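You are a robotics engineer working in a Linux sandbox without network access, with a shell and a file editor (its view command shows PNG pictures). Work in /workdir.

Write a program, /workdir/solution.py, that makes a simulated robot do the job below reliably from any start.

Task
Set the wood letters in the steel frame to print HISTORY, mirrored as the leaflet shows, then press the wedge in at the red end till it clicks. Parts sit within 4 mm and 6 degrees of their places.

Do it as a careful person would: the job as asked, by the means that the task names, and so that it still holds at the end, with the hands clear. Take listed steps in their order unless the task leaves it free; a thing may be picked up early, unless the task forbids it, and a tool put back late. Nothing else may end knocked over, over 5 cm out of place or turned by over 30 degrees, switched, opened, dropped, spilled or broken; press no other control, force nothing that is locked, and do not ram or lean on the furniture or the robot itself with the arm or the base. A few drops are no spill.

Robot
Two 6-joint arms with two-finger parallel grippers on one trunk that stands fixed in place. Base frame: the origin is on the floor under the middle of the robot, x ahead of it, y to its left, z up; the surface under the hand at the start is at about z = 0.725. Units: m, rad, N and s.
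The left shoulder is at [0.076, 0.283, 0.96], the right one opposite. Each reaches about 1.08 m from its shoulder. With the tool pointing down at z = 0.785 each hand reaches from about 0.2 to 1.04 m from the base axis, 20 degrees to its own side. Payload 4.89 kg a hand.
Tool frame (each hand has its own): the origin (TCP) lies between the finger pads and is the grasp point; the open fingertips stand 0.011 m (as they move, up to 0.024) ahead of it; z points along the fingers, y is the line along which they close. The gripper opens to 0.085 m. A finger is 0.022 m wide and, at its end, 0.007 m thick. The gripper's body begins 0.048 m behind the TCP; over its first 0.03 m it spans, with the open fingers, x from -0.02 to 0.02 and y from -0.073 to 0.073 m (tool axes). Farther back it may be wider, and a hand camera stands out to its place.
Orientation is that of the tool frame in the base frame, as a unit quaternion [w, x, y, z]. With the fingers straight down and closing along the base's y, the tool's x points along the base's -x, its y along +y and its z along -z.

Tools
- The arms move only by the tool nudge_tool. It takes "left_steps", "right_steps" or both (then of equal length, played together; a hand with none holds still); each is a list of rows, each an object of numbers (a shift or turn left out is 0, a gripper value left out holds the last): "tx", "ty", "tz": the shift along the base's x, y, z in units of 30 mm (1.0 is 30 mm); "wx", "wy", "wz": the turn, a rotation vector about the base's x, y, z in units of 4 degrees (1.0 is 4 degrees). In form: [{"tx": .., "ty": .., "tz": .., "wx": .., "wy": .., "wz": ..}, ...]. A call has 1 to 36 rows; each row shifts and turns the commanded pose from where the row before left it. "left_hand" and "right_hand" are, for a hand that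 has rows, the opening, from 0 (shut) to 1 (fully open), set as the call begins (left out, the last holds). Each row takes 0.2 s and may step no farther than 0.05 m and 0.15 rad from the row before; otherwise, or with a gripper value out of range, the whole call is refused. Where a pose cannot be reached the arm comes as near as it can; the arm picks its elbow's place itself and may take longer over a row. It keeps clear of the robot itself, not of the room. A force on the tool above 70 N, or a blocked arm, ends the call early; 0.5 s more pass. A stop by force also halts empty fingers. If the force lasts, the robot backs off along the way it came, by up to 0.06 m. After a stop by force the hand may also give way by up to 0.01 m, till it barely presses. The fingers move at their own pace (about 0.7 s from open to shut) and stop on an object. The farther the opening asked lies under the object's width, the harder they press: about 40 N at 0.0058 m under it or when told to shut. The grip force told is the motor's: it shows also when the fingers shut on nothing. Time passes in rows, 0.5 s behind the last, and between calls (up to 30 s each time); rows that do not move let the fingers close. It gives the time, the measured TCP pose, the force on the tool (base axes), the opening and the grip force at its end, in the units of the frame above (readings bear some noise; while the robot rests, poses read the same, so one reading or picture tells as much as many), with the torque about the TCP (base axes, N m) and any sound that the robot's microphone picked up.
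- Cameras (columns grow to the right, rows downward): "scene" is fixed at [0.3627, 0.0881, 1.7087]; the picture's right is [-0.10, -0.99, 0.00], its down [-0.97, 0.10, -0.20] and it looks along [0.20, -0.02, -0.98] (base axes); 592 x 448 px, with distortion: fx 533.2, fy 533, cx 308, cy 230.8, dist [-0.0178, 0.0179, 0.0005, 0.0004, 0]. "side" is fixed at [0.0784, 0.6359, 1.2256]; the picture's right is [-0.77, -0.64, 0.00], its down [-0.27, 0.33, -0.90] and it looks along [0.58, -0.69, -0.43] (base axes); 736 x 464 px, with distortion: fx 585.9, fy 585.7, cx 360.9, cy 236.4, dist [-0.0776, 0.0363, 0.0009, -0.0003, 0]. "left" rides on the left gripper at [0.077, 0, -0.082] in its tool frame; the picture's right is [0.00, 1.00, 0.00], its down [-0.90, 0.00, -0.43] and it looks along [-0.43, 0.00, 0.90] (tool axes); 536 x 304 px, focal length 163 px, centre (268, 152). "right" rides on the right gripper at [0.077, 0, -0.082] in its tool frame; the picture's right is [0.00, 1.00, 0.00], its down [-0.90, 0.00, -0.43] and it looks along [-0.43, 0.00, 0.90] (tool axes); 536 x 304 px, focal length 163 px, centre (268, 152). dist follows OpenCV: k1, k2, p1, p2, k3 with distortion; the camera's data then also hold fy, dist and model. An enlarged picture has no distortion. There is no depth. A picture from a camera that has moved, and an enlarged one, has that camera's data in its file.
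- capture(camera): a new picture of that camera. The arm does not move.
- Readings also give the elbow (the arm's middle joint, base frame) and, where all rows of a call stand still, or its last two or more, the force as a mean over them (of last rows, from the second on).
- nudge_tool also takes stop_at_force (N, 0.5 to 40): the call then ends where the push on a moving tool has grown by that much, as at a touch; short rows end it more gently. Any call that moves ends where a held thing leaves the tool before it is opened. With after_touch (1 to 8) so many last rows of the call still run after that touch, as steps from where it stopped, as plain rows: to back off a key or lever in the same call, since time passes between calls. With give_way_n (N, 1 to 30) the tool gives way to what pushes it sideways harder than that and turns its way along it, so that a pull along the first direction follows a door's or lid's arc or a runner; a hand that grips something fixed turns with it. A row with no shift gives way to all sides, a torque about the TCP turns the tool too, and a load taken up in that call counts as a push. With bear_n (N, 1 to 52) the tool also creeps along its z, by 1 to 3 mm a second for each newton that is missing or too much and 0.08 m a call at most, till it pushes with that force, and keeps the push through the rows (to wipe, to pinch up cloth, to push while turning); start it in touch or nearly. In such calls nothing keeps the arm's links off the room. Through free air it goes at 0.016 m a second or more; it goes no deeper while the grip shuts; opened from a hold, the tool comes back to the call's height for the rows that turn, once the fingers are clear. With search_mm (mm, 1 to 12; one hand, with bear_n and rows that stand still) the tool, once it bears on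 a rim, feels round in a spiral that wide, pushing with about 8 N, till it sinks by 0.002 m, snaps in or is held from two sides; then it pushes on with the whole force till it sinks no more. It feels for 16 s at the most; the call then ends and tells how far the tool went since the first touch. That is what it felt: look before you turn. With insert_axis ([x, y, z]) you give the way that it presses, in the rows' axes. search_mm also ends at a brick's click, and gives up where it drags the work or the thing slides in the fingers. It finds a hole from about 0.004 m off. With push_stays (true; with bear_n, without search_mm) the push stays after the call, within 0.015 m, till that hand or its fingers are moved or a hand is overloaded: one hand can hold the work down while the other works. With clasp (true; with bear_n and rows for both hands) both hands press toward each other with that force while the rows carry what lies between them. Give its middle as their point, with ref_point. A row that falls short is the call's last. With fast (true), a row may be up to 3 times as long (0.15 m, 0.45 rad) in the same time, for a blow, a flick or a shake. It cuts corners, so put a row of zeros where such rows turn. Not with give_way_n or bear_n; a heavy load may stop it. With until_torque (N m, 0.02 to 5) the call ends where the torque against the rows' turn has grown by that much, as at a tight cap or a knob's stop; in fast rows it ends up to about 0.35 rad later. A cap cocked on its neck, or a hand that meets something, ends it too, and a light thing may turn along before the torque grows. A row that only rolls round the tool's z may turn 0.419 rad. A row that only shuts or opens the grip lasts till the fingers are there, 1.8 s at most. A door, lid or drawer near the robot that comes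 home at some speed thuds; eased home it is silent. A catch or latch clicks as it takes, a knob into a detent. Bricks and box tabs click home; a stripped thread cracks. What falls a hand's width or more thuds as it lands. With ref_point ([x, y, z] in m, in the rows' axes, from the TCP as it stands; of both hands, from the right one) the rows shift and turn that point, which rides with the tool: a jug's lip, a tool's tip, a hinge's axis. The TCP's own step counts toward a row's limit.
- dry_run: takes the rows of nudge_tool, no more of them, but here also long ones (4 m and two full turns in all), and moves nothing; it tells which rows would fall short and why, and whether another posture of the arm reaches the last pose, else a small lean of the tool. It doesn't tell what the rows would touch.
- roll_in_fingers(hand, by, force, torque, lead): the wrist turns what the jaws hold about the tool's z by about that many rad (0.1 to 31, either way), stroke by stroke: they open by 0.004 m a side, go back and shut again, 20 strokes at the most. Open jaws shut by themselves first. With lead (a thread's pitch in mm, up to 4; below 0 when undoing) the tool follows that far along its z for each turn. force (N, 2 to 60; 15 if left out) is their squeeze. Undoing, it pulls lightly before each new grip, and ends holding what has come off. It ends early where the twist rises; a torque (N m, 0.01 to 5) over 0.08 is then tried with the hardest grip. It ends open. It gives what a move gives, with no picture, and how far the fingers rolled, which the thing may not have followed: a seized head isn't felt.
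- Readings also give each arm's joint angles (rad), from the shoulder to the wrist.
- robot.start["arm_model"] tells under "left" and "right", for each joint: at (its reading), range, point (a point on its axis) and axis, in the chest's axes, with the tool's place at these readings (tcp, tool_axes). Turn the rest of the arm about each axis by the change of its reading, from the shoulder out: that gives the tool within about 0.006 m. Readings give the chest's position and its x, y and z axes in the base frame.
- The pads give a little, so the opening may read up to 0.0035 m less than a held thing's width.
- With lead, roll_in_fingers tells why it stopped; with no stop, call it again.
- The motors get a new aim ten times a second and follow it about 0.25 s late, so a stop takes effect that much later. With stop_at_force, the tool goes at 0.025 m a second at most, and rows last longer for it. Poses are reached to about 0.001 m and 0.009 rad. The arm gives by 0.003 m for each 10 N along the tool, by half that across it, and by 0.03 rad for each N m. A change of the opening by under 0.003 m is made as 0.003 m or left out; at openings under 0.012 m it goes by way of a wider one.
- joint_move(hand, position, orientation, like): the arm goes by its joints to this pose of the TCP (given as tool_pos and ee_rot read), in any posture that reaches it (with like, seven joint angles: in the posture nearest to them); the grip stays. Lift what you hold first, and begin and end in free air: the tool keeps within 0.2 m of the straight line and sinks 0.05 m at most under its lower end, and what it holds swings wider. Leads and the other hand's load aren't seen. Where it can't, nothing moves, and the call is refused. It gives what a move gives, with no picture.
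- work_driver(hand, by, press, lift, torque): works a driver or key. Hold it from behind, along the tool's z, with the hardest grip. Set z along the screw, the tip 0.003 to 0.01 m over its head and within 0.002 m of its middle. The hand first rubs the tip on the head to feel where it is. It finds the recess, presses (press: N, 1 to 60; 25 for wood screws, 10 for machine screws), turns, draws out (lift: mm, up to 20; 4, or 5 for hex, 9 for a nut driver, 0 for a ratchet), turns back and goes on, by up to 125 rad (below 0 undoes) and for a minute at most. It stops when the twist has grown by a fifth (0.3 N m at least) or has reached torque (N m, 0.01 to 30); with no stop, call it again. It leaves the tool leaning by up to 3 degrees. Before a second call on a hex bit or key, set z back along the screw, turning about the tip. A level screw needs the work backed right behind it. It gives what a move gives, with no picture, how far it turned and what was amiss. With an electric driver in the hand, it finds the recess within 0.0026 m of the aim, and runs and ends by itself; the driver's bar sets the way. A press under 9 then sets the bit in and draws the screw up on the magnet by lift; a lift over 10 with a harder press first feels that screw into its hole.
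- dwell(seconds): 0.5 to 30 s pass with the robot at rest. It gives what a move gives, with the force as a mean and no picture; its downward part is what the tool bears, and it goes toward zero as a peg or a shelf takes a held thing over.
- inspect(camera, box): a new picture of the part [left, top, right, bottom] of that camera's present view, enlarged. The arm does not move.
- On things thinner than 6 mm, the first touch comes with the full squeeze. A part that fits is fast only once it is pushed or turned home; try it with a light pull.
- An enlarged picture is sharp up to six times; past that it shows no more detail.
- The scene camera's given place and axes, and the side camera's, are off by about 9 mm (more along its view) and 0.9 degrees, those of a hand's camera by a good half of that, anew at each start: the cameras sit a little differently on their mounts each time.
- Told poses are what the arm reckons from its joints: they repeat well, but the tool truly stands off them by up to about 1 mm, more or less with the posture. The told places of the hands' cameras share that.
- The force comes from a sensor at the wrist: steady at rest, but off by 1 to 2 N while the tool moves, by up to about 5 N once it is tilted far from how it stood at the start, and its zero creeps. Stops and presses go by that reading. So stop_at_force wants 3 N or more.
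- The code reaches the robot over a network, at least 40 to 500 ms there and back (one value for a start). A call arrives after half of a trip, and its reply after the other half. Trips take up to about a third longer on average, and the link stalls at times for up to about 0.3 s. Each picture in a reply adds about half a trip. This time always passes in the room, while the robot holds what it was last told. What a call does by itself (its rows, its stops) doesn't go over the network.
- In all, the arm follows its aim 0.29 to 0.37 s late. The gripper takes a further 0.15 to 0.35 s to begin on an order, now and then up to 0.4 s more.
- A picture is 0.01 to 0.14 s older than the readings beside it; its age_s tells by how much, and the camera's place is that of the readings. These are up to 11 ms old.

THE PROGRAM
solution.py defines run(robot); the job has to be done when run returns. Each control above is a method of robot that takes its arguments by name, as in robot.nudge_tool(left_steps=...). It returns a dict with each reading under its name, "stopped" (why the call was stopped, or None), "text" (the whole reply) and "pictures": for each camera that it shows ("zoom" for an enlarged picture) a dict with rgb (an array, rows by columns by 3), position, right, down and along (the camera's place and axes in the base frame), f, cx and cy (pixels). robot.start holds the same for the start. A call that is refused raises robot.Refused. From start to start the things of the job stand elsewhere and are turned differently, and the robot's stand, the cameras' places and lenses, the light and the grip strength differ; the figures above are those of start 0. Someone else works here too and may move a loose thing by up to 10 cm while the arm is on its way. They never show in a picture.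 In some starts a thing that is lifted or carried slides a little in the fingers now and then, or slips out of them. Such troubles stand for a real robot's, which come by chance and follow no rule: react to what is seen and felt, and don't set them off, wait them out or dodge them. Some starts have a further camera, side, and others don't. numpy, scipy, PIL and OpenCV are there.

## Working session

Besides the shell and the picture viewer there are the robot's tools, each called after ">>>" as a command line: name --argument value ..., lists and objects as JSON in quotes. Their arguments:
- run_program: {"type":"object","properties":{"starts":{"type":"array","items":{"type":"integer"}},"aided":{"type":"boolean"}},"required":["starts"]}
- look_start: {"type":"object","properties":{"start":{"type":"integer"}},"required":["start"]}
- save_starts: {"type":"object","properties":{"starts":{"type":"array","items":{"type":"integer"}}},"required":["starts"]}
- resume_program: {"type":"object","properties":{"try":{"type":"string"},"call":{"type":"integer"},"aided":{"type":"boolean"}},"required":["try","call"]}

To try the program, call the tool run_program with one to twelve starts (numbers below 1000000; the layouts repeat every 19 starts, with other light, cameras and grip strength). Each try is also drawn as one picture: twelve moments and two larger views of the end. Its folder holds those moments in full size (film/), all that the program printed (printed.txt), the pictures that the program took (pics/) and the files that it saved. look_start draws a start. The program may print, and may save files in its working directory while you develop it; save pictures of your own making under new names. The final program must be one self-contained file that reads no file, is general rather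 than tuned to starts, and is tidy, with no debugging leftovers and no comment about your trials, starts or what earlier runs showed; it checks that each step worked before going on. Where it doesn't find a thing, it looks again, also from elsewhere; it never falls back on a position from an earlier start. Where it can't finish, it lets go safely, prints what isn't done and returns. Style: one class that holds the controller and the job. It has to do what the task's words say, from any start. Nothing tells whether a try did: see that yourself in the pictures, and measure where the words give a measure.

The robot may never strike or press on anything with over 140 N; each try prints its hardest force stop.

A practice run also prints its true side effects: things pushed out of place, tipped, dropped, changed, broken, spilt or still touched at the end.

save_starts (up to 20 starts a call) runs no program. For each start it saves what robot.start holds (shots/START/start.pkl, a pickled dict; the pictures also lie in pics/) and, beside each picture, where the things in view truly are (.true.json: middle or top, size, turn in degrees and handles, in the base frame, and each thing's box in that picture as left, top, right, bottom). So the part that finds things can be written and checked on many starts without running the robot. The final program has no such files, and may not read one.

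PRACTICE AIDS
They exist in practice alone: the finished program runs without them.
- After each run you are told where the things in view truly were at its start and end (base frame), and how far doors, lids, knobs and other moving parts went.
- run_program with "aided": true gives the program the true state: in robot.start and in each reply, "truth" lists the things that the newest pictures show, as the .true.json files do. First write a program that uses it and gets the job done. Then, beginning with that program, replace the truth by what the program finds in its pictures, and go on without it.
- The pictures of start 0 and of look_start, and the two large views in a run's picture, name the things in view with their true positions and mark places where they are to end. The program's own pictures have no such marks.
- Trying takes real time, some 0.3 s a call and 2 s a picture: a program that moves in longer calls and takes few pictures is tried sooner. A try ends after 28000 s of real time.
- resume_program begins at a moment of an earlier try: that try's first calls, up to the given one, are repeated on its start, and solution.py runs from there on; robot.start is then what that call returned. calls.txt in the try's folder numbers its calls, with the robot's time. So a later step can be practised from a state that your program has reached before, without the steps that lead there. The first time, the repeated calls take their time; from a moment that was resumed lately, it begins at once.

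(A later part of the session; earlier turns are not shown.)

```bash
cd /workdir && cat p4_job.py
```

```text
    # ---------------------------------------------------------------- choosing grasps

    def effort(self, hand, tool):
        return self.stretch(hand, tool[:3, 3], tool[:3, 2]) + 0.03 * abs(self.twist(hand, tool))

    def rank(self, name, options, needed):
        """Plans for the (hand, grasp) pairs that reach the part and leave the fingers room, best first."""
        obstacles, plans = self.solids((name,)) + self.bumps, []
        for hand, grasp in options:
            tool = self.poses[name] @ grasp.tool
            if not self.reaches(hand, tool):
                continue
            shut = self.clearance(tool, grasp.width, obstacles)
            room, margin = max((min(self.clearance(tool, grasp.width + 2 * margin, obstacles), shut, margin), margin)
                               for margin in (7 * MM, 5 * MM, 3 * MM))
            if room >= needed:
                merit = min(room, AMPLE_ROOM) - 2 * MM * self.effort(hand, tool) - grasp.drawback
                plans.append(SimpleNamespace(**vars(grasp), hand=hand, opening=grasp.width + 2 * margin, merit=merit))
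        return sorted(plans, key=lambda plan: -plan.merit)

    def seat(self, name, gap=0.0):
        """Where the part belongs, in the frame's axes, with a gap left to what it is set against.

        A letter is set against the one before it. The wedge locks only against the wall at the red end.
        """
        start = min([SLOT[0]] + [self.seated[other][0, 3] - WIDTH[other] / 2
                                 for other in PARTS[:PARTS.index(name)] if other in self.seated])
        offset = min(gap, (start + SLOT[0] - WIDTH[name]) / 2) + WIDTH[name] / 2
        return make_pose((offset - SLOT[0] if name == WEDGE else start - offset, 0, FLOOR + BODY / 2))

    def plan_setting(self, name, needed):
        """The best way to take an upright part by its ends and bring it to its seat."""
        if axis_up(self.poses[name])[2] < 1:
            return None
        # The pads keep toward the red end, so that they do not rub on the neighbour.
        aside = min((WIDTH[name] - PAD_WIDTH) / 2 - 2 * MM, 0)
        options = []
        for hand, closing, yaw, higher in product(SIDE, (Y, -Y), (0, np.pi) if name in REVERSIBLE else (0,), (0, 2 * MM)):
            grasp = make_grasp(name, Z, closing, np.array([aside, 0, TIP_OVER_FOOT + higher - BODY / 2]), drawback=higher)
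            tool = self.poses[FRAME] @ self.seat(name) @ grasp.tool
            if (all(self.reaches(hand, shifted(tool, side * tool[:3, 0], side * 3 * Z)) for side in (-0.05, 0.05))
                    and abs(self.twist(hand, tool)) < TWIST_LIMIT - 0.15
                    and self.clearance(tool, LENGTH + 7 * MM, []) > AMPLE_ROOM):
                grasp.tool = make_pose(axes=turn(yaw * Z)) @ grasp.tool
                options.append((hand, grasp))
        return next(iter(self.rank(name, options, needed)), None)

    def choose_resting(self, name, hand, grip, width, up, spots):
        """A pose on a free spot, with this axis up, in which the hand can leave the part."""
        obstacles, inverse_grip = self.solids((name,)), np.linalg.inv(grip)
        poses = [resting(name, spot, up, yaw) for spot in spots[:16] for yaw in np.arange(12) * 30 * DEG]
        for pose in sorted(poses, key=lambda pose: abs(self.twist(hand, pose @ inverse_grip))
                           + 5 * np.linalg.norm(pose[:3, 3] - spots[0])):
            tool = pose @ inverse_grip
            if (self.reaches(hand, tool) and self.clearance(tool, width, [], BOARD) > 1.5 * MM
                    and self.clearance(tool, width + 12 * MM, obstacles, 0) > 16 * MM):
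                return pose
        return None

    def plan_laying(self, name, grasps, new_up, needed, spots):
        """The best way to take a part by one of the grasps and lay it on one of the spots with this axis up."""
        for plan in self.rank(name, product(SIDE, grasps), needed):
            plan.goal = self.choose_resting(name, plan.hand, plan.grip, plan.width, new_up, spots)
            if plan.goal is not None:
                return plan
        return None

    def plan_turning(self, name, needed, spots):
        """A quarter turn that brings the part's face up, or nearer to that."""
        up = axis_up(self.poses[name])
        if up[2] > 0:
            return None
        new_up = X if up[2] else Z
        axis, half = np.cross(new_up, up), size_of(name) / 2
        grasps = [make_grasp(name, up, sign * axis, up * (np.abs(up) @ half - depth)
                             + new_up * (np.abs(new_up) @ half - new_depth), -sign * lean * DEG,
                             drawback=0.4 * (20 * MM - depth - new_depth))
                  for sign, lean, depth, new_depth in product((1, -1), (22, 30), (9 * MM, 7 * MM, 5 * MM), (7 * MM, 5 * MM))]
        return self.plan_laying(name, grasps, new_up, needed, spots)

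    def plan_shifting(self, name, needed, spots):
        """A move to a free spot, with the part the same way up."""
        up, half = axis_up(self.poses[name]), size_of(name) / 2
        grasps = [make_grasp(name, up, closing, up * (np.abs(up) @ half - depth) + np.cross(up, closing) * aside, lean,
                             drawback=0.1 * abs(aside) + 2 * MM * abs(lean) + 8 * MM - depth + abs(closing[2]) * MM)
                  for closing in (X, -X, Y, -Y, Z, -Z) if not closing @ up for depth in (8 * MM, 6 * MM, 4 * MM)
                  for aside, lean in ((0, 0), (8 * MM, 0), (-8 * MM, 0), (0, 20 * DEG), (0, -20 * DEG))]
        return self.plan_laying(name, grasps, up, needed, spots)

    # ---------------------------------------------------------------- handling the parts

    def hovering(self, tool):
        """The pose from which the tool comes straight in along its fingers."""
        return shifted(tool, -tool[:3, 2] * np.clip((TRAVEL_HEIGHT - tool[2, 3]) / -tool[2, 2], 0.03, 0.07))

    def pick(self, name, plan):
        hand, known = plan.hand, self.poses[name]
        self.travel(hand, self.hovering(known @ plan.tool), opening=plan.opening)
        view = self.look(hand, known[:3, 3], 32 * MM)
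        pose, score = self.fit(name, [view], known)
        if not borne_out(name, pose, score, expected=True) or np.linalg.norm(pose[:2, 3] - known[:2, 3]) > 3.5 * MM:
            self.study(name, known, thorough=False)
            raise Setback(f"{name} is no longer where it was seen")
        self.poses[name] = self.fit(name, [*self.sightings[name], view], known)[0]

        tool = self.poses[name] @ plan.tool
        arrived = self.move(hand, self.hovering(tool), tool, step=5 * MM, stop_at_force=8)
        fingertips = [(self.tool(hand) @ pose, half) for pose, half in hand_solids(plan.opening)[:2]]
        if arrived:
            self.set_fingers(hand, 0)
            if abs(self.opening(hand) - plan.width + 1.5 * MM) < 4 * MM:
                self.held = SimpleNamespace(name=name, hand=hand, width=plan.width, grip=plan.grip)
                self.bumps = []
                del self.poses[name]
                self.move(hand, self.raised(tool), step=15 * MM)
                return
            self.set_fingers(hand, plan.opening)
        self.move(hand, self.hovering(tool), step=15 * MM)
        if self.study(name, known) and np.linalg.norm(self.poses[name][:3, 3] - known[:3, 3]) < 3 * MM:
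            self.bumps += fingertips
        raise Setback(f"the fingers did not get hold of {name}")

    def measure_grip(self, view):
        """Finds how the part lies between the pads; tells whether it was seen there."""
        held, tool = self.held, self.tool(self.held.hand)
        guesses = [shifted(tool @ held.grip, rotation=angle * tool[:3, 1]) for angle in spread(30 * DEG, 6 * DEG)]
        shifts = grid(spread(9 * MM, 1.5 * MM), [0], spread(9 * MM, 1.5 * MM)) @ tool[:3, :3].T
        pose, score = self.search(held.name, [view], guesses, shifts, 2 * MM, freedom=BETWEEN_PADS, axes=tool[:3, :3])
        if seen := borne_out(held.name, pose, score, expected=True):
            held.grip = np.linalg.inv(tool) @ pose
        return seen

    def release(self, extra):
        """Opens the fingers a little and lifts them off; returns the pose in which the part was left."""
        held, pose = self.held, self.pose_of(self.held.name)
        self.held = None
        self.set_fingers(held.hand, held.width + extra)
        self.move(held.hand, self.raised(self.aim[held.hand]), step=15 * MM)
        return pose

    def lay_down(self, goal=None):
        """Sets the held part down by feel, at the goal or else on any free spot; returns where it was left."""
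        held = self.held
        if goal is None:
            last, up = self.aim[held.hand], axis_up(self.pose_of(held.name))
            goal = self.choose_resting(held.name, held.hand, held.grip, held.width, up, self.free_spots(held.name))
        tool = last if goal is None else goal @ np.linalg.inv(held.grip)
        self.travel(held.hand, shifted(tool, 20 * MM * Z))
        drop = (tool @ held.grip)[2, 3] - DESK
        self.move(held.hand, shifted(tool, -drop * Z), step=2.5 * MM, stop_at_force=4)
        return self.release(12 * MM)

    def insert(self):
        """Lowers the held part into the slot, by feel if it meets the rim, and slides it up to its neighbour."""
        name, hand = self.held.name, self.held.hand
        before = PARTS[max(PARTS.index(name) - 1, 0)]
        for gap in (2 * MM, 3 * MM, 4 * MM):
            # The camera has to see the held part, the rails and the neighbour all at once.
            frame, seat = self.poses[FRAME], self.seat(name)
            tool = self.raised(frame @ seat @ np.linalg.inv(self.held.grip))
            neighbour = carry(frame, seat[:3, 3] + (WIDTH[name] / 2 + 12 * MM) * X)
            sideways = tool[:3, 0] * (1, 1, 0)
            tool = shifted(tool, sideways * ((neighbour - tool[:3, 3]) @ sideways - 30 * MM))
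            if not self.reaches(hand, tool):
                break
            self.travel(hand, tool)
            view = self.look(hand, carry(tool, np.array([0.015, 0, 0.025])), 54 * MM)
            if not self.measure_grip(view):
                break
            in_place = self.follow_frame(view)
            if not (self.check_seat(before, view) if before in self.seated else in_place):
                self.doubt_frame = True
                raise Setback("the frame or the letters in it are not where they were")

            frame, inverse_grip = self.poses[FRAME], np.linalg.inv(self.held.grip)
            entry, home = (frame @ self.seat(name, clear) @ inverse_grip for clear in (gap, -MM))
            normal = frame[:3, 2]
            if entry[:3, 2] @ -normal < np.cos(20 * DEG):
                break
            self.move(hand, shifted(entry, 32 * MM * normal), step=20 * MM)
            self.move(hand, shifted(entry, 1.2 * MM * normal), step=4 * MM, stop_at_force=7)
            if 4 * MM < (self.tool(hand)[:3, 3] - entry[:3, 3]) @ normal < RIM:
                self.move(hand, *[self.aim[hand]] * 4, bear_n=8, search_mm=3)
            _, across, height = (self.tool(hand)[:3, 3] - entry[:3, 3]) @ frame[:3, :3]
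            if height < 4 * MM:
                self.move(hand, shifted(home, frame[:3, :3] @ (0, across, max(height, MM))), step=MM, stop_at_force=8)
                return self.release(7 * MM)
        return None

    def follow_frame(self, view):
        """Corrects the frame's place from a view; tells whether it is still about where it was."""
        frame = self.poses[FRAME]
        shows_end = not self.seated or self.stripe_seen(view, frame)
        pose, score = self.fit(FRAME, [view], frame, freedom=SAME_LEVEL if shows_end else SIDEWAYS_ONLY,
                               axes=frame[:3, :3])
        stripe = self.stripe_seen(view, pose)
        if seen := borne_out(FRAME, pose, score, expected=True) and (len(stripe) < 3 or mostly(stripe)):
            self.poses[FRAME] = pose
        return seen

    def note_if_seated(self, name, pose):
        """Counts a part as set if it stands in the slot, the right way round and up to its neighbour."""
        seat, found = self.seat(name), np.linalg.inv(self.poses[FRAME]) @ pose
        angle = min(np.linalg.norm(turn_between(shifted(seat, rotation=yaw * Z), found))
                    for yaw in ((0, np.pi) if name in REVERSIBLE else (0,)))
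        along, across, height = found[:3, 3] - seat[:3, 3]
        slack, play = ((6, 4, 8), 10) if name == WEDGE else ((3.5, 2.5, 3), 8)
        if np.any(np.array([abs(along), abs(across), height]) > np.array(slack) * MM) or angle > play * DEG:
            return False
        self.poses.pop(name, None)
        self.seated[name] = seat if name == WEDGE else make_pose((found[0, 3], *seat[1:3, 3]))
        return True

    def unseat(self, name):
        """Counts a set part as loose again; it will be looked for where it was."""
        self.unchecked = (name, self.pose_of(name))
        del self.seated[name]

    def check_seat(self, name, view):
        """Tells whether the view shows the part in its seat, and notes it as set if so."""
        seat = self.poses[FRAME] @ self.seat(name)
        shifts = grid(spread(6 * MM, 1.5 * MM), [0], np.arange(-1.5, 4, 1.5) * MM) @ seat[:3, :3].T
        freedom = SAME_TILT if name == WEDGE else ANY_WAY       # too little of the wedge shows to tell its tilt
        pose, score = self.search(name, [view], [seat], shifts, 2 * MM, freedom=freedom)

        # One view tells the distance only roughly, so the seat's height helps out.
        sight = pose[:3, 3] - self.camera(view)[:3, 3]
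        pose = shifted(pose, sight / sight[2] * np.clip(seat[2, 3] - pose[2, 3], -2 * MM, 4 * MM))
        return borne_out(name, pose, score, expected=True) and self.note_if_seated(name, pose)

    def set_part(self, name, plan):
        self.pick(name, plan)
        left_at = self.insert()
        if left_at is None:
            self.study(name, self.lay_down())
            self.doubt_frame = True
            raise Setback(f"{name} did not go into the slot")
        view = self.look(plan.hand, left_at[:3, 3], 55 * MM)
        if not self.check_seat(name, view):
            self.unchecked, self.doubt_frame = (name, left_at), True
            raise Setback(f"{name} is not seen in its place")

    def check_line(self):
        """Looks over the set parts; those that are not in their places count as loose again."""
        names = [name for name in PARTS if name in self.seated]
        for group in (names[first:first + 3] for first in range(0, len(names), 3)):
            middle = np.mean([self.pose_of(name)[:3, 3] for name in group], axis=0)
            hand = self.nearer_hand(self.poses[FRAME][:3, 3])
            twist = self.twist(hand, make_pose(middle, self.poses[FRAME][:3, :3] @ pointing_down(90 * DEG)))
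            view = self.look_from(hand, middle, 45 * MM, wrap(2 * twist) / 2)
            if not self.follow_frame(view):
                self.doubt_frame = True
                raise Setback("the frame is not where it was")
            for name in group:
                if not self.check_seat(name, view):
                    self.unseat(name)
                    raise Setback(f"{name} is not seen in its place")

    def bear_down(self, hand):
        """Presses harder and harder till the wedge clicks; failing that, drags it to the red end and tries again."""
        redward = -self.poses[FRAME][:3, 0]
        for drag in (0.5 * MM, 5 * MM):
            self.move(hand, *[self.aim[hand]] * 8, bear_n=5)
            self.move(hand, shifted(self.aim[hand], drag * redward), step=0.4 * MM, bear_n=5)
            for force in (12, 20, 28, 36, 44, 52):
                if self.clicked or self.reading["stopped"]:
                    return
                # The arm bends under the push, which would shove the wedge sideways.
                side_load = np.array(self.reading[f"{hand}_ft_force"]) * (1, 1, 0)
                goal = shifted(self.aim[hand], SIDE_GIVE * (side_load + 0.12 * force * redward))
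                self.move(hand, *[goal] * 8, bear_n=force)

    def press_wedge(self):
        """Sets the shut fingers on the wedge and presses it in."""
        pushes = [make_grasp(WEDGE, Z, closing, BODY / 2 * Z).tool for closing in (X, -X)]
        options = [(hand, push) for hand, push in product(SIDE, pushes)
                   if self.reaches(hand, self.pose_of(WEDGE) @ push)
                   and self.clearance(self.pose_of(WEDGE) @ push, 0, []) > AMPLE_ROOM]
        if not options:
            raise Unfinished("neither hand gets at the wedge")
        hand, push = min(options, key=lambda option: self.effort(option[0], self.pose_of(WEDGE) @ option[1]))
        self.travel(hand, self.raised(self.pose_of(WEDGE) @ push), opening=0)
        if not self.follow_frame(self.look(hand, self.pose_of(WEDGE)[:3, 3], 50 * MM)):
            self.doubt_frame = True
            raise Setback("the frame is not where it was")

        tool = self.pose_of(WEDGE) @ push
        self.move(hand, shifted(tool, 15 * MM * Z), shifted(tool, -5 * MM * Z), step=3 * MM, stop_at_force=4)
        if -4 * MM < self.tool(hand)[2, 3] - tool[2, 3] < 9 * MM:
            self.bear_down(hand)
        self.move(hand, shifted(self.aim[hand], 30 * MM * Z), step=2.5 * MM)
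        self.travel(hand, self.raised(tool))
        if not self.clicked:
            self.unseat(WEDGE)
            raise Setback("the wedge did not click")

    # ---------------------------------------------------------------- the job

    def catch_up(self):
        """Finds again whatever a setback has left in doubt."""
        if self.doubt_frame:
            if FRAME not in self.poses or not self.study_frame(self.poses[FRAME]):
                self.search_desk()
            self.doubt_frame = False
            self.check_line()
        if self.unchecked:
            name, pose = self.unchecked
            if self.held:
                self.study(self.held.name, self.lay_down())
            self.unchecked = None
            self.study(name, pose)
        self.search_desk()
        if self.held:
            self.study(self.held.name, self.lay_down())
            self.search_desk()

    def in_the_way(self, name):
        """Of the later parts that lie in the slot already, the one nearest to the red end."""
        inverse = np.linalg.inv(self.poses[FRAME])
        places = {other: (inverse @ self.pose_of(other))[:2, 3] for other in PARTS[PARTS.index(name) + 1:]}
        return min((other for other, place in places.items() if np.all(np.abs(place) < SLOT)),
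                   key=lambda other: places[other][0], default=None)

    def advance(self, name):
        """Takes a loose part one step toward its place: into the slot, face up, or out of a tight spot."""
        if self.note_if_seated(name, self.poses[name]):
            return
        if self.clicked:
            raise Unfinished(f"the line is locked, but {name} is not seen in its place")
        blocker = self.in_the_way(name)
        if blocker in self.seated:
            return self.unseat(blocker)
        crowd = [other for other in PARTS if other != name and other in self.poses
                 and np.linalg.norm(self.poses[other][:3, 3] - self.poses[name][:3, 3]) < 0.08]
        moves = [(blocker, self.plan_shifting)] if blocker else [
            (name, self.plan_turning), *product([name, *crowd], [self.plan_shifting])]
        for needed in (ENOUGH_ROOM, 0.5 * MM):
            if not blocker and (plan := self.plan_setting(name, needed)):
                return self.set_part(name, plan)
            spots = self.free_spots(blocker or name)
            for part, make_plan in moves:
                if plan := make_plan(part, needed, spots):
                    self.pick(part, plan)
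                    self.study(part, self.lay_down(plan.goal))
                    return
        if not self.bumps:
            raise Unfinished(f"there is no way to take hold of {blocker or name}")
        self.bumps = []

    def work(self):
        self.find_leaflet()
        for _ in range(MOST_STEPS):
            try:
                self.catch_up()
                loose = [name for name in PARTS if name not in self.seated]
                if loose == [WEDGE]:
                    self.check_line()
                if loose:
                    self.advance(loose[0])
                elif not self.clicked:
                    self.press_wedge()
                else:
                    return self.check_line()
            except Setback as setback:
                print(f"Trying again: {setback}.")
        raise Unfinished("too many attempts have failed")

    def withdraw(self):
        """Sets down what is held and takes both hands away."""
        for _ in range(3):
            try:
                if self.held:
                    self.lay_down()
                for hand in SIDE:
                    self.park(hand)
                return
            except (Setback, self.robot.Refused) as trouble:
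                print(f"Trying again: {trouble}.")

    def run(self):
        try:
            self.work()
            print(f"{WORD} is set and the wedge has clicked home.")
        except (Unfinished, Setback, self.robot.Refused) as trouble:
            undone = [f"{name} is not set" for name in PARTS if name not in self.seated]
            print(f"Stopped: {trouble}. Not done: {', '.join(undone + ['the wedge is not locked'] * (not self.clicked))}.")
        self.withdraw()
```

```bash
cd /workdir && cat p1_head.py p3_move.py p5_run.py
```

```text
"""Sets the wood letters HISTORY in the steel frame and locks them with the red wedge.

Everything is measured with the hand cameras, by fitting edge models of the parts to enlarged
pictures. Poses are 4 x 4 matrices in the base frame; units are m, rad and N.
"""
import re
from functools import lru_cache
from itertools import product
from types import SimpleNamespace

import cv2
import numpy as np
from scipy.optimize import least_squares
from scipy.spatial.transform import Rotation

MM = 0.001
DEG = np.pi / 180
X, Y, Z = np.eye(3)

# A part's origin is the middle of its body; x runs along the line of type, y to the head of the
# letter and z out of its face.
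WORD = "HISTORY"
WEDGE = "wedge"
PARTS = (*WORD, WEDGE)
WIDTH = {name: mm * MM for name, mm in zip(PARTS, (32, 18, 24, 26, 34, 30, 28, 20))}
LENGTH, BODY, RELIEF = 40 * MM, 20.4 * MM, 3 * MM
REVERSIBLE = ("H", "I", "S", "O", WEDGE)

# The frame's origin is under the middle of its slot; the red end lies toward -x.
FRAME = "frame"
SLOT = np.array([107.3, 20.45]) * MM
OUTSIDE = SLOT + 16 * MM
FLOOR, RIM = 4 * MM, 14 * MM
STRIPE = np.array([[-120.6, -33.6], [-110.4, 33.6]]) * MM
PATCH = np.array([[-106.9, -20.0], [-86.9, 20.0]]) * MM

DESK, BOARD = 0.725, 0.731
TRAY_HEIGHT, LEAFLET_SLOPE = 45 * MM, 63 * DEG
WORK_AREA = np.array([[0.30, -0.56], [0.86, 0.56]])
# Where a hand stands to look over the desk: x, y to its own side, and tilt.
OVERVIEWS = ((0.64, 0.18, 8 * DEG), (0.55, 0.09, 16 * DEG), (0.66, 0.29, 4 * DEG), (0.58, 0.24, 12 * DEG))
NEAR_OVERVIEW = (0.53, 0.03, 8 * DEG)
MOST_STEPS = 45

SIDE = {"left": 1, "right": -1}
FULL_OPENING = 0.085
PAD_WIDTH = 22 * MM
TRAVEL_HEIGHT = 0.815
PARKING = np.array([0.40, 0.48, 0.95])
WRIST_LINK, WRIST_TO_TCP, ARM_STRETCH, TWIST_LIMIT = 0.1, 0.242, 0.80, 2.95
TIP_OVER_FOOT = 12 * MM         # keeps the fingers above the frame's rim
ENOUGH_ROOM, AMPLE_ROOM = 2.5 * MM, 5 * MM
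SIDE_GIVE = 0.17 * MM           # per newton across the tool
ROW_SHIFT, ROW_TURN, ROWS_PER_CALL = 30 * MM, 4 * DEG, 36

# Pictures are held as (log brightness, log red/green, log blue/green). These mixtures of the three
# rise across the outline of a letter's inked face, into red paint, and from the desk to bare wood.
OFF_INK, REDNESS, GREEN = np.array([(0.35, 1, -1), (0, 1, 1), (1, -1 / 3, -1 / 3)], np.float32)
PLAIN_EDGE, INK_EDGE, RED_EDGE = range(3)

# How far a fit may stray from its guess (m, rad).
ANY_WAY = (0.01, 0.01, 0.01, 0.3, 0.3, 0.3)
SAME_LEVEL = (1e-3, 1e-3, 1e-6, 1e-5, 1e-5, 0.02)
SIDEWAYS_ONLY = (1e-6, 1e-3, 1e-6, 1e-5, 1e-5, 0.02)
SAME_TILT = (1e-3, 1e-3, 2e-3, 1e-5, 1e-5, 0.02)
BETWEEN_PADS = (0.01, 0.01, 0.01, 1e-5, 0.3, 1e-5)


class Setback(Exception):
    """A step has failed in a way that a new look and a new attempt can mend."""


class Unfinished(Exception):
    """The job cannot be carried on."""


def make_pose(position=(0, 0, 0), axes=np.eye(3)):
    pose = np.eye(4)
    pose[:3, :3], pose[:3, 3] = axes, position
    return pose


def turn(vector):
    return Rotation.from_rotvec(vector).as_matrix()


def turn_between(start, end):
    """The rotation vector that takes one pose's axes to another's."""
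    return Rotation.from_matrix(end[:3, :3] @ start[:3, :3].T).as_rotvec()


def swing(start, end):
    """The shortest rotation vector that takes one direction to another."""
    axis = np.cross(start, end)
    return axis / max(np.linalg.norm(axis), 1e-9) * np.arctan2(np.linalg.norm(axis), start @ end)


def shifted(pose, shift=(0, 0, 0), rotation=(0, 0, 0)):
    """The pose shifted, and turned about its own origin, in base axes."""
    return make_pose(pose[:3, 3] + shift, turn(rotation) @ pose[:3, :3])


def carry(pose, points):
    return points @ pose[:3, :3].T + pose[:3, 3]


def wrap(angle):
    return (angle + np.pi) % (2 * np.pi) - np.pi


def heading(pose):
    return np.arctan2(pose[1, 0], pose[0, 0])


def pointing_down(yaw, tilt=0.0):
    """Tool axes with the fingers down; a positive tilt lifts the camera."""
    return turn(yaw * Z) @ np.diag([-1.0, 1.0, -1.0]) @ turn(tilt * Y)


def grid(*axes):
    return np.stack(np.meshgrid(*axes, indexing="ij"), -1).reshape(-1, len(axes)).astype(float)


def spread(limit, step):
    count = int(limit / step + 1e-6)
    return np.arange(-count, count + 1) * step


def rectangle(low, high):
    return [(low[0], low[1]), (high[0], low[1]), (high[0], high[1]), (low[0], high[1])]


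def box(low, high):
    """A box as its pose and its half sizes."""
    low, high = np.array(low, float), np.array(high, float)
    return make_pose((low + high) / 2), np.abs(high - low) / 2


def box_distance(points, solid):
    """How far each point lies outside the box; negative inside it."""
    pose, half = solid
    over = np.abs((points - pose[:3, 3]) @ pose[:3, :3]) - half
    return np.linalg.norm(np.maximum(over, 0), axis=-1) + np.minimum(over.max(-1), 0)


def box_points(solids):
    """Points spread over the faces of the boxes, their corners among them."""
    clouds = []
    for pose, half in solids:
        shares = grid(*(np.linspace(-1, 1, int(np.sqrt(h / MM) * 1.5) + 1) for h in half))
        clouds.append(carry(pose, shares[np.abs(shares).max(1) == 1] * half))
    return np.concatenate(clouds)


def hidden(points, eye, solids):
    """Which points have one of the boxes between them and the eye."""
    result = np.zeros(len(points), bool)
    for pose, half in solids:
        start = (points - pose[:3, 3]) @ pose[:3, :3]
        way = (eye - points) @ pose[:3, :3] + 1e-12
        ends = (-half - start) / way, (half - start) / way
        enter, leave = np.minimum(*ends).max(1), np.maximum(*ends).min(1)
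        result |= (enter < leave) & (leave > 0) & (enter < 1)
    return result


def glyph_outlines(letter):
    """The outlines of a letter's mirrored face, each running with the ink on its left."""
    def arc(centre, radii, first, last):
        angles = np.radians(np.linspace(first, last, abs(last - first) // 15 + 1))
        return [tuple(p) for p in centre + radii * np.c_[np.cos(angles), np.sin(angles)]]

    def with_half_turn(points):
        return points + [(-x, -y) for x, y in points]

    def with_mirror(points):
        return points + [(-x, y) for x, y in points[::-1]]

    outlines = {
        "H": [with_mirror([(8, -3.25), (8, -18), (14.5, -18), (14.5, 18), (8, 18), (8, 3.25)])],
        "I": [with_mirror([(7.5, -18), (7.5, -11.5), (3.25, -11.5), (3.25, 11.5), (7.5, 11.5), (7.5, 18)])],
        "S": [with_half_turn(arc((0, 7.375), (10.5, 10.625), -90, 160) + arc((0, 7.375), (4, 4.125), 160, -90))],
        "T": [with_mirror([(3.25, -18), (3.25, 11.5), (11.5, 11.5), (11.5, 18)])],
        "O": [with_half_turn(arc((0, 4), (15.5, 14), 0, 180)), with_half_turn(arc((0, 4), (9, 7.5), 180, 0))],
        "R": [[(-13.5, -18), (-6, -18), (1.9, -4.5), (7, -4.5), (7, -18), (13.5, -18), (13.5, 18)]
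              + arc((-2.25, 6.75), (11.25, 11.25), 90, 253),
              [(7, 11.5), (7, 2)] + arc((-2.25, 6.75), (4.75, 4.75), 270, 90)],
        "Y": [with_mirror([(3.25, -18), (3.25, -3), (12.75, 18), (5.6, 18), (0, 5.5)])],
    }
    return [np.array(outline) * MM for outline in outlines[letter]]


def edge_points(start, end, face, other_face, kind, spacing):
    """Rows of (point, direction, the normals of the two faces that meet there, kind of edge)."""
    length = np.linalg.norm(end - start)
    count = int(round(length / spacing))
    return [np.r_[start + (end - start) * (k + 0.5) / count, (end - start) / length, face, other_face, kind]
            for k in range(count)]


def outline_edges(outline, height, kind=PLAIN_EDGE, spacing=2 * MM):
    """Edge points round a level outline that faces up."""
    corners = np.c_[outline, np.full(len(outline), height)]
    rows = []
    for start, end in zip(corners, np.roll(corners, -1, 0)):
        if np.any(start != end):
            outward = np.cross(end - start, Z) / np.linalg.norm(end - start)
            rows += edge_points(start, end, Z, outward, kind, spacing)
    return rows


def body_edges(levels, spacing=3 * MM):
    """Edge points of a body that is given by its half width, half length and z at each level, from the foot up."""
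    rings = np.array([[(*corner, z) for corner in rectangle((-x, -y), (x, y))] for x, y, z in levels])
    sides, rises = np.roll(rings, -1, 1) - rings, np.diff(rings, axis=0)
    flanks = np.cross(sides[:-1], rises)
    flanks /= np.linalg.norm(flanks, axis=2, keepdims=True)
    faces = np.concatenate([[[-Z] * 4], flanks, [[Z] * 4]])
    rows = []
    for level, k in product(range(len(rings)), range(4)):
        corner = rings[level, k]
        rows += edge_points(corner, corner + sides[level, k], *faces[level:level + 2, k], PLAIN_EDGE, spacing)
        if level < len(rises):
            rows += edge_points(corner, corner + rises[level, k], *flanks[level, [k - 1, k]], PLAIN_EDGE, spacing)
    return rows


def build_model(name):
    """The edges of a part or of the frame, and the boxes that it fills."""
    if name == FRAME:
        rows = outline_edges(rectangle(*STRIPE), RIM, RED_EDGE)
        rows += [row for row in outline_edges(rectangle(*PATCH), FLOOR, RED_EDGE) if row[9] > 0.5]
        for half, height, sense in ((OUTSIDE, RIM - MM, 1), (OUTSIDE - MM, RIM, 1),
                                    (SLOT + 1.5 * MM, RIM, -1), (SLOT, RIM - 1.5 * MM, -1)):
            rows += outline_edges(rectangle(-half, half)[::sense], height, spacing=4 * MM)
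        solids = [box((*-OUTSIDE, 0), (*OUTSIDE, FLOOR)),
                  box((-OUTSIDE[0] - 16 * MM, -13 * MM, 0), (-OUTSIDE[0], 13 * MM, 9 * MM))]
        for sign in (-1, 1):
            solids += [box((-OUTSIDE[0], sign * SLOT[1], 0), (OUTSIDE[0], sign * OUTSIDE[1], RIM)),
                       box((sign * SLOT[0], -OUTSIDE[1], 0), (sign * OUTSIDE[0], OUTSIDE[1], RIM))]
        cores = [(pose, half - 1.6 * MM) for pose, half in solids]
    else:
        half = size_of(name) / 2
        if name == WEDGE:
            levels = (7, 18.6, -10.3), (10.1, 20.2, -3.3), (10.1, 20.2, 9.2), (9.3, 19.4, 10.3)
            rows = body_edges(np.array(levels) * MM)
            solids, cores = [box(-half, half)], []
        else:
            rows = body_edges((half + 0.1 * MM * (X + Y)) * [(1, 1, -1), (1, 1, 1)])
            for outline in glyph_outlines(name):
                rows += outline_edges(outline, BODY / 2 + RELIEF, INK_EDGE, 1.5 * MM)
            solids, cores = [box(-half, half + RELIEF * Z)], [box(0.3 * MM - half, half - 0.3 * MM)]
    rows = np.array(rows)
    return SimpleNamespace(points=rows[:, :3], along=rows[:, 3:6], face=rows[:, 6:9], other_face=rows[:, 9:12],
                           kind=rows[:, 12].astype(int), solids=solids, cores=cores)


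def paint(outlines, low, high, pixel):
    """A picture of filled outlines over a rectangle, with x along its columns and y along its rows."""
    size = np.round((np.array(high) - low) / pixel).astype(int)
    corner = (np.array(low) + high - size * pixel) / 2
    fine = np.zeros(size[::-1] * 8, np.float32)
    cv2.fillPoly(fine, [np.round((np.array(o) - corner) / pixel * 8).astype(np.int32) for o in outlines], 1)
    return cv2.GaussianBlur(cv2.resize(fine, tuple(size.tolist()), interpolation=cv2.INTER_AREA), (0, 0), 0.7)


def mostly(findings):
    return 2 * sum(findings) > len(findings)


def best_fit(fits):
    return max(fits, key=lambda fit: fit[1])


def borne_out(name, pose, score, expected=False):
    """Whether a fit has found enough of the model's edges; fewer will do where the thing is known to be."""
    inked = score > 0 and name in WORD and axis_up(pose)[2] > 0
    anywhere, where_expected = (0.4, 0.33) if name == FRAME else (0.6, 0.46) if inked else (0.52, 0.38)
    return score >= (where_expected if expected else anywhere)


def size_of(name):
    return np.array([WIDTH[name], LENGTH, BODY])


def axis_up(pose):
    """The part's own axis that points most nearly up."""
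    index = np.abs(pose[2, :3]).argmax()
    return np.eye(3)[index] * np.sign(pose[2, index])


def resting(name, place, up, yaw, level=BOARD):
    """The pose of a part that rests on a level surface with this axis of its own up."""
    axes = turn(yaw * Z) @ turn(swing(up, Z) if up[2] > -1 else np.pi * Y)
    return make_pose((*place[:2], level + np.abs(up) @ size_of(name) / 2), axes)


def leaning(poses, angle):
    """Each pose as it is, and tipped by the angle over each of its four sides."""
    axes = (0 * X, X, -X, Y, -Y, Z, -Z) if angle else (0 * X,)
    return [pose @ make_pose(axes=turn(angle * axis)) for pose in poses for axis in axes if not axis @ axis_up(pose)]


def make_grasp(name, up, closing, tip, lean=0.0, drawback=0.0):
    """A hold on a part, in its own axes: the fingers come from `up`, lean about `closing` and end at `tip`."""
    ahead, width = turn(lean * closing) @ -up, np.abs(closing) @ size_of(name)
    axes = np.column_stack([np.cross(closing, ahead), closing, ahead])
    tool = make_pose(tip - ahead * tip_reach(width), axes)
    return SimpleNamespace(tool=tool, grip=np.linalg.inv(tool), width=width, drawback=drawback)


def tip_reach(opening):
    """How far the fingertips stand ahead of the TCP."""
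    return np.interp(opening, (0, 0.025, 0.04, 0.051, 0.07, 0.085), (23.7, 23.6, 22.0, 20.4, 16.0, 10.6)) * MM


def hand_solids(opening):
    """Boxes that enclose the gripper, its camera and the wrist, in the tool frame; the fingers come first."""
    tip, inner, solids = tip_reach(opening), opening / 2, []
    for half_width, thickness, first, last in ((11, 7, 0, 38), (9, 14, 8, 45), (14, 22, 40, 70)):
        for sign in (-1, 1):
            solids.append(box((-half_width * MM, sign * inner, tip - last * MM),
                              (half_width * MM, sign * (inner + thickness * MM), tip - first * MM)))
    span = 0.062 + 0.011 * opening / FULL_OPENING
    return solids + [box((-0.02, -span, -0.078), (0.02, span, -0.048)),
                     box((-0.04, -0.045, -0.1), (0.04, 0.045, -0.078)),
                     box((-0.052, -0.052, -0.28), (0.052, 0.052, -0.1)),
                     box((0.058, -0.022, -0.122), (0.104, 0.022, -0.074))]


@lru_cache(maxsize=None)
def hand_points(opening):
    return box_points(hand_solids(opening))


    # ---------------------------------------------------------------- moving the arms

    def tool(self, hand):
        w, x, y, z = self.reading[f"{hand}_ee_rot"]
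        return make_pose(self.reading[f"{hand}_tool_pos"], Rotation.from_quat([x, y, z, w]).as_matrix())

    def opening(self, hand):
        return self.reading[f"{hand}_width"]

    def wrist(self, hand, position, ahead):
        """The tool's axes with the last joint at zero, and the first wrist joint's place from the shoulder."""
        pivot, offset = self.shoulder[hand]
        centre = position - WRIST_TO_TCP * ahead - pivot
        bearing = np.arctan2(centre[1], centre[0]) - np.arcsin(np.clip(offset / np.hypot(*centre[:2]), -1, 1))
        across = turn(bearing * Z) @ Y
        back = np.cross(across, ahead) / np.linalg.norm(np.cross(across, ahead))
        return np.column_stack([back, np.cross(ahead, back), ahead]), centre + WRIST_LINK * back - offset * across

    def stretch(self, hand, position, ahead=-Z):
        return np.linalg.norm(self.wrist(hand, position, ahead)[1])

    def twist(self, hand, pose):
        """The last joint's angle at this pose of the tool."""
        x, y, _ = pose[:3, 0] @ self.wrist(hand, pose[:3, 3], pose[:3, 2])[0]
        return np.arctan2(y, x)

    def reaches(self, hand, pose):
        """Whether the arm gets to the pose and lifts from it, with its wrist well above the desk."""
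        joint = self.wrist(hand, pose[:3, 3], pose[:3, 2])[1]
        lift = max(TRAVEL_HEIGHT - pose[2, 3], 0) * Z
        return (0.25 < np.linalg.norm(joint) and np.linalg.norm(joint + lift) < ARM_STRETCH
                and abs(self.twist(hand, pose)) < TWIST_LIMIT and joint[2] + self.shoulder[hand][0][2] > DESK + 0.11)

    def way(self, hand, start, goal, step):
        """Poses along the straight line, with the wrist turning the way round that its range allows."""
        lean, twists = swing(start[:3, 2], goal[:3, 2]), (self.twist(hand, start), self.twist(hand, goal))
        count = int(np.linalg.norm(goal[:3, 3] - start[:3, 3]) / step) + 1
        while True:
            poses = [start]
            for share in np.arange(1, count + 1) / count:
                position = start[:3, 3] + share * (goal[:3, 3] - start[:3, 3])
                axes = self.wrist(hand, position, turn(share * lean) @ start[:3, 2])[0]
                poses.append(make_pose(position, axes @ turn(np.interp(share, (0, 1), twists) * Z)))
            widest = max(np.linalg.norm(turn_between(*pair)) for pair in zip(poses, poses[1:]))
            if widest < 0.145:
                return poses[1:]
            count = int(count * min(widest / 0.145, 2)) + 1

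    def move(self, hand, *goals, opening=None, step=0.04, **options):
        """Takes the tool through the goals; tells whether it got there without being stopped."""
        poses = [self.aim[hand]]
        for goal in goals:
            poses += self.way(hand, poses[-1], goal, step)
        steps = [np.r_[(end[:3, 3] - start[:3, 3]) / ROW_SHIFT, turn_between(start, end) / ROW_TURN]
                 for start, end in zip(poses, poses[1:])]
        rows = [dict(zip(("tx", "ty", "tz", "wx", "wy", "wz"), values)) for values in np.round(steps, 5).tolist()]
        if opening is not None:
            options[f"{hand}_hand"] = float(np.clip(opening / FULL_OPENING, 0, 1))
        for first in range(0, len(rows), ROWS_PER_CALL):
            self.reading = self.robot.nudge_tool(**{f"{hand}_steps": rows[first:first + ROWS_PER_CALL]}, **options)
            if all(name in self.seated for name in WORD) and re.search(r"heard:.*(snap|click)", self.reading["text"]):
                self.clicked = True
            if self.reading["stopped"]:
                break

        # The commanded pose is not told: it is reckoned from the rows and drawn toward the measured one.
        tool, stop = self.tool(hand), self.reading["stopped"] or ""
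        miss = tool[:3, 3] - poses[-1][:3, 3]
        arrived = not stop and np.linalg.norm(miss) < 4 * MM
        self.moves_reckoned[hand] = min(self.moves_reckoned[hand] + 1, 4) if arrived else 0
        share = 1 / max(self.moves_reckoned[hand], 1)
        self.aim[hand] = shifted(poses[-1], share * miss, share * turn_between(poses[-1], tool))

        held = self.held
        if held and held.hand == hand and (self.opening(hand) < held.width - 6 * MM or "left the tool" in stop):
            self.unchecked, self.held = (held.name, resting(held.name, tool[:3, 3], Z, heading(tool @ held.grip))), None
            raise Setback(f"{held.name} slipped out of the fingers")
        return arrived

    def set_fingers(self, hand, opening):
        self.move(hand, self.aim[hand], opening=opening)

    def raised(self, pose):
        return shifted(pose, max(TRAVEL_HEIGHT - pose[2, 3], 0) * Z)

    def travel(self, hand, goal, opening=None):
        """Goes over everything on the desk to a pose in free air, after sending the other hand aside."""
        if goal[1, 3] * SIDE[hand] < PARKING[1]:
            self.park(*(other for other in SIDE if other != hand))
        for _ in range(2):
            stations = [self.aim[hand], self.raised(self.aim[hand]), self.raised(goal)]
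            stations = [pose for before, pose in zip(stations, stations[1:])
                        if not np.allclose(pose, before, atol=2 * MM) and not np.allclose(pose, goal, atol=2 * MM)]
            if self.move(hand, *stations, goal, opening=opening):
                return
            if self.reading["stopped"]:
                break
        raise Setback(f"the {hand} arm did not get where it had to go")

    def parked(self, hand):
        return np.linalg.norm(self.aim[hand][:3, 3] - PARKING * (1, SIDE[hand], 1)) < 0.01

    def park(self, hand):
        if not self.parked(hand):
            self.travel(hand, make_pose(PARKING * (1, SIDE[hand], 1), pointing_down(0)))

    def clearance(self, pose, opening, obstacles, floor=BOARD - 2 * MM):
        """The least gap between the hand at this pose and the obstacles, the furniture or the floor."""
        points = carry(pose, hand_points(round(opening, 3)))
        return min([points[:, 2].min() - floor] + [box_distance(points, solid).min() for solid in obstacles]
                   + [box_distance(points, solid).min() - 5 * MM for solid in self.furniture])

def run(robot):
    Typesetter(robot).run()
```

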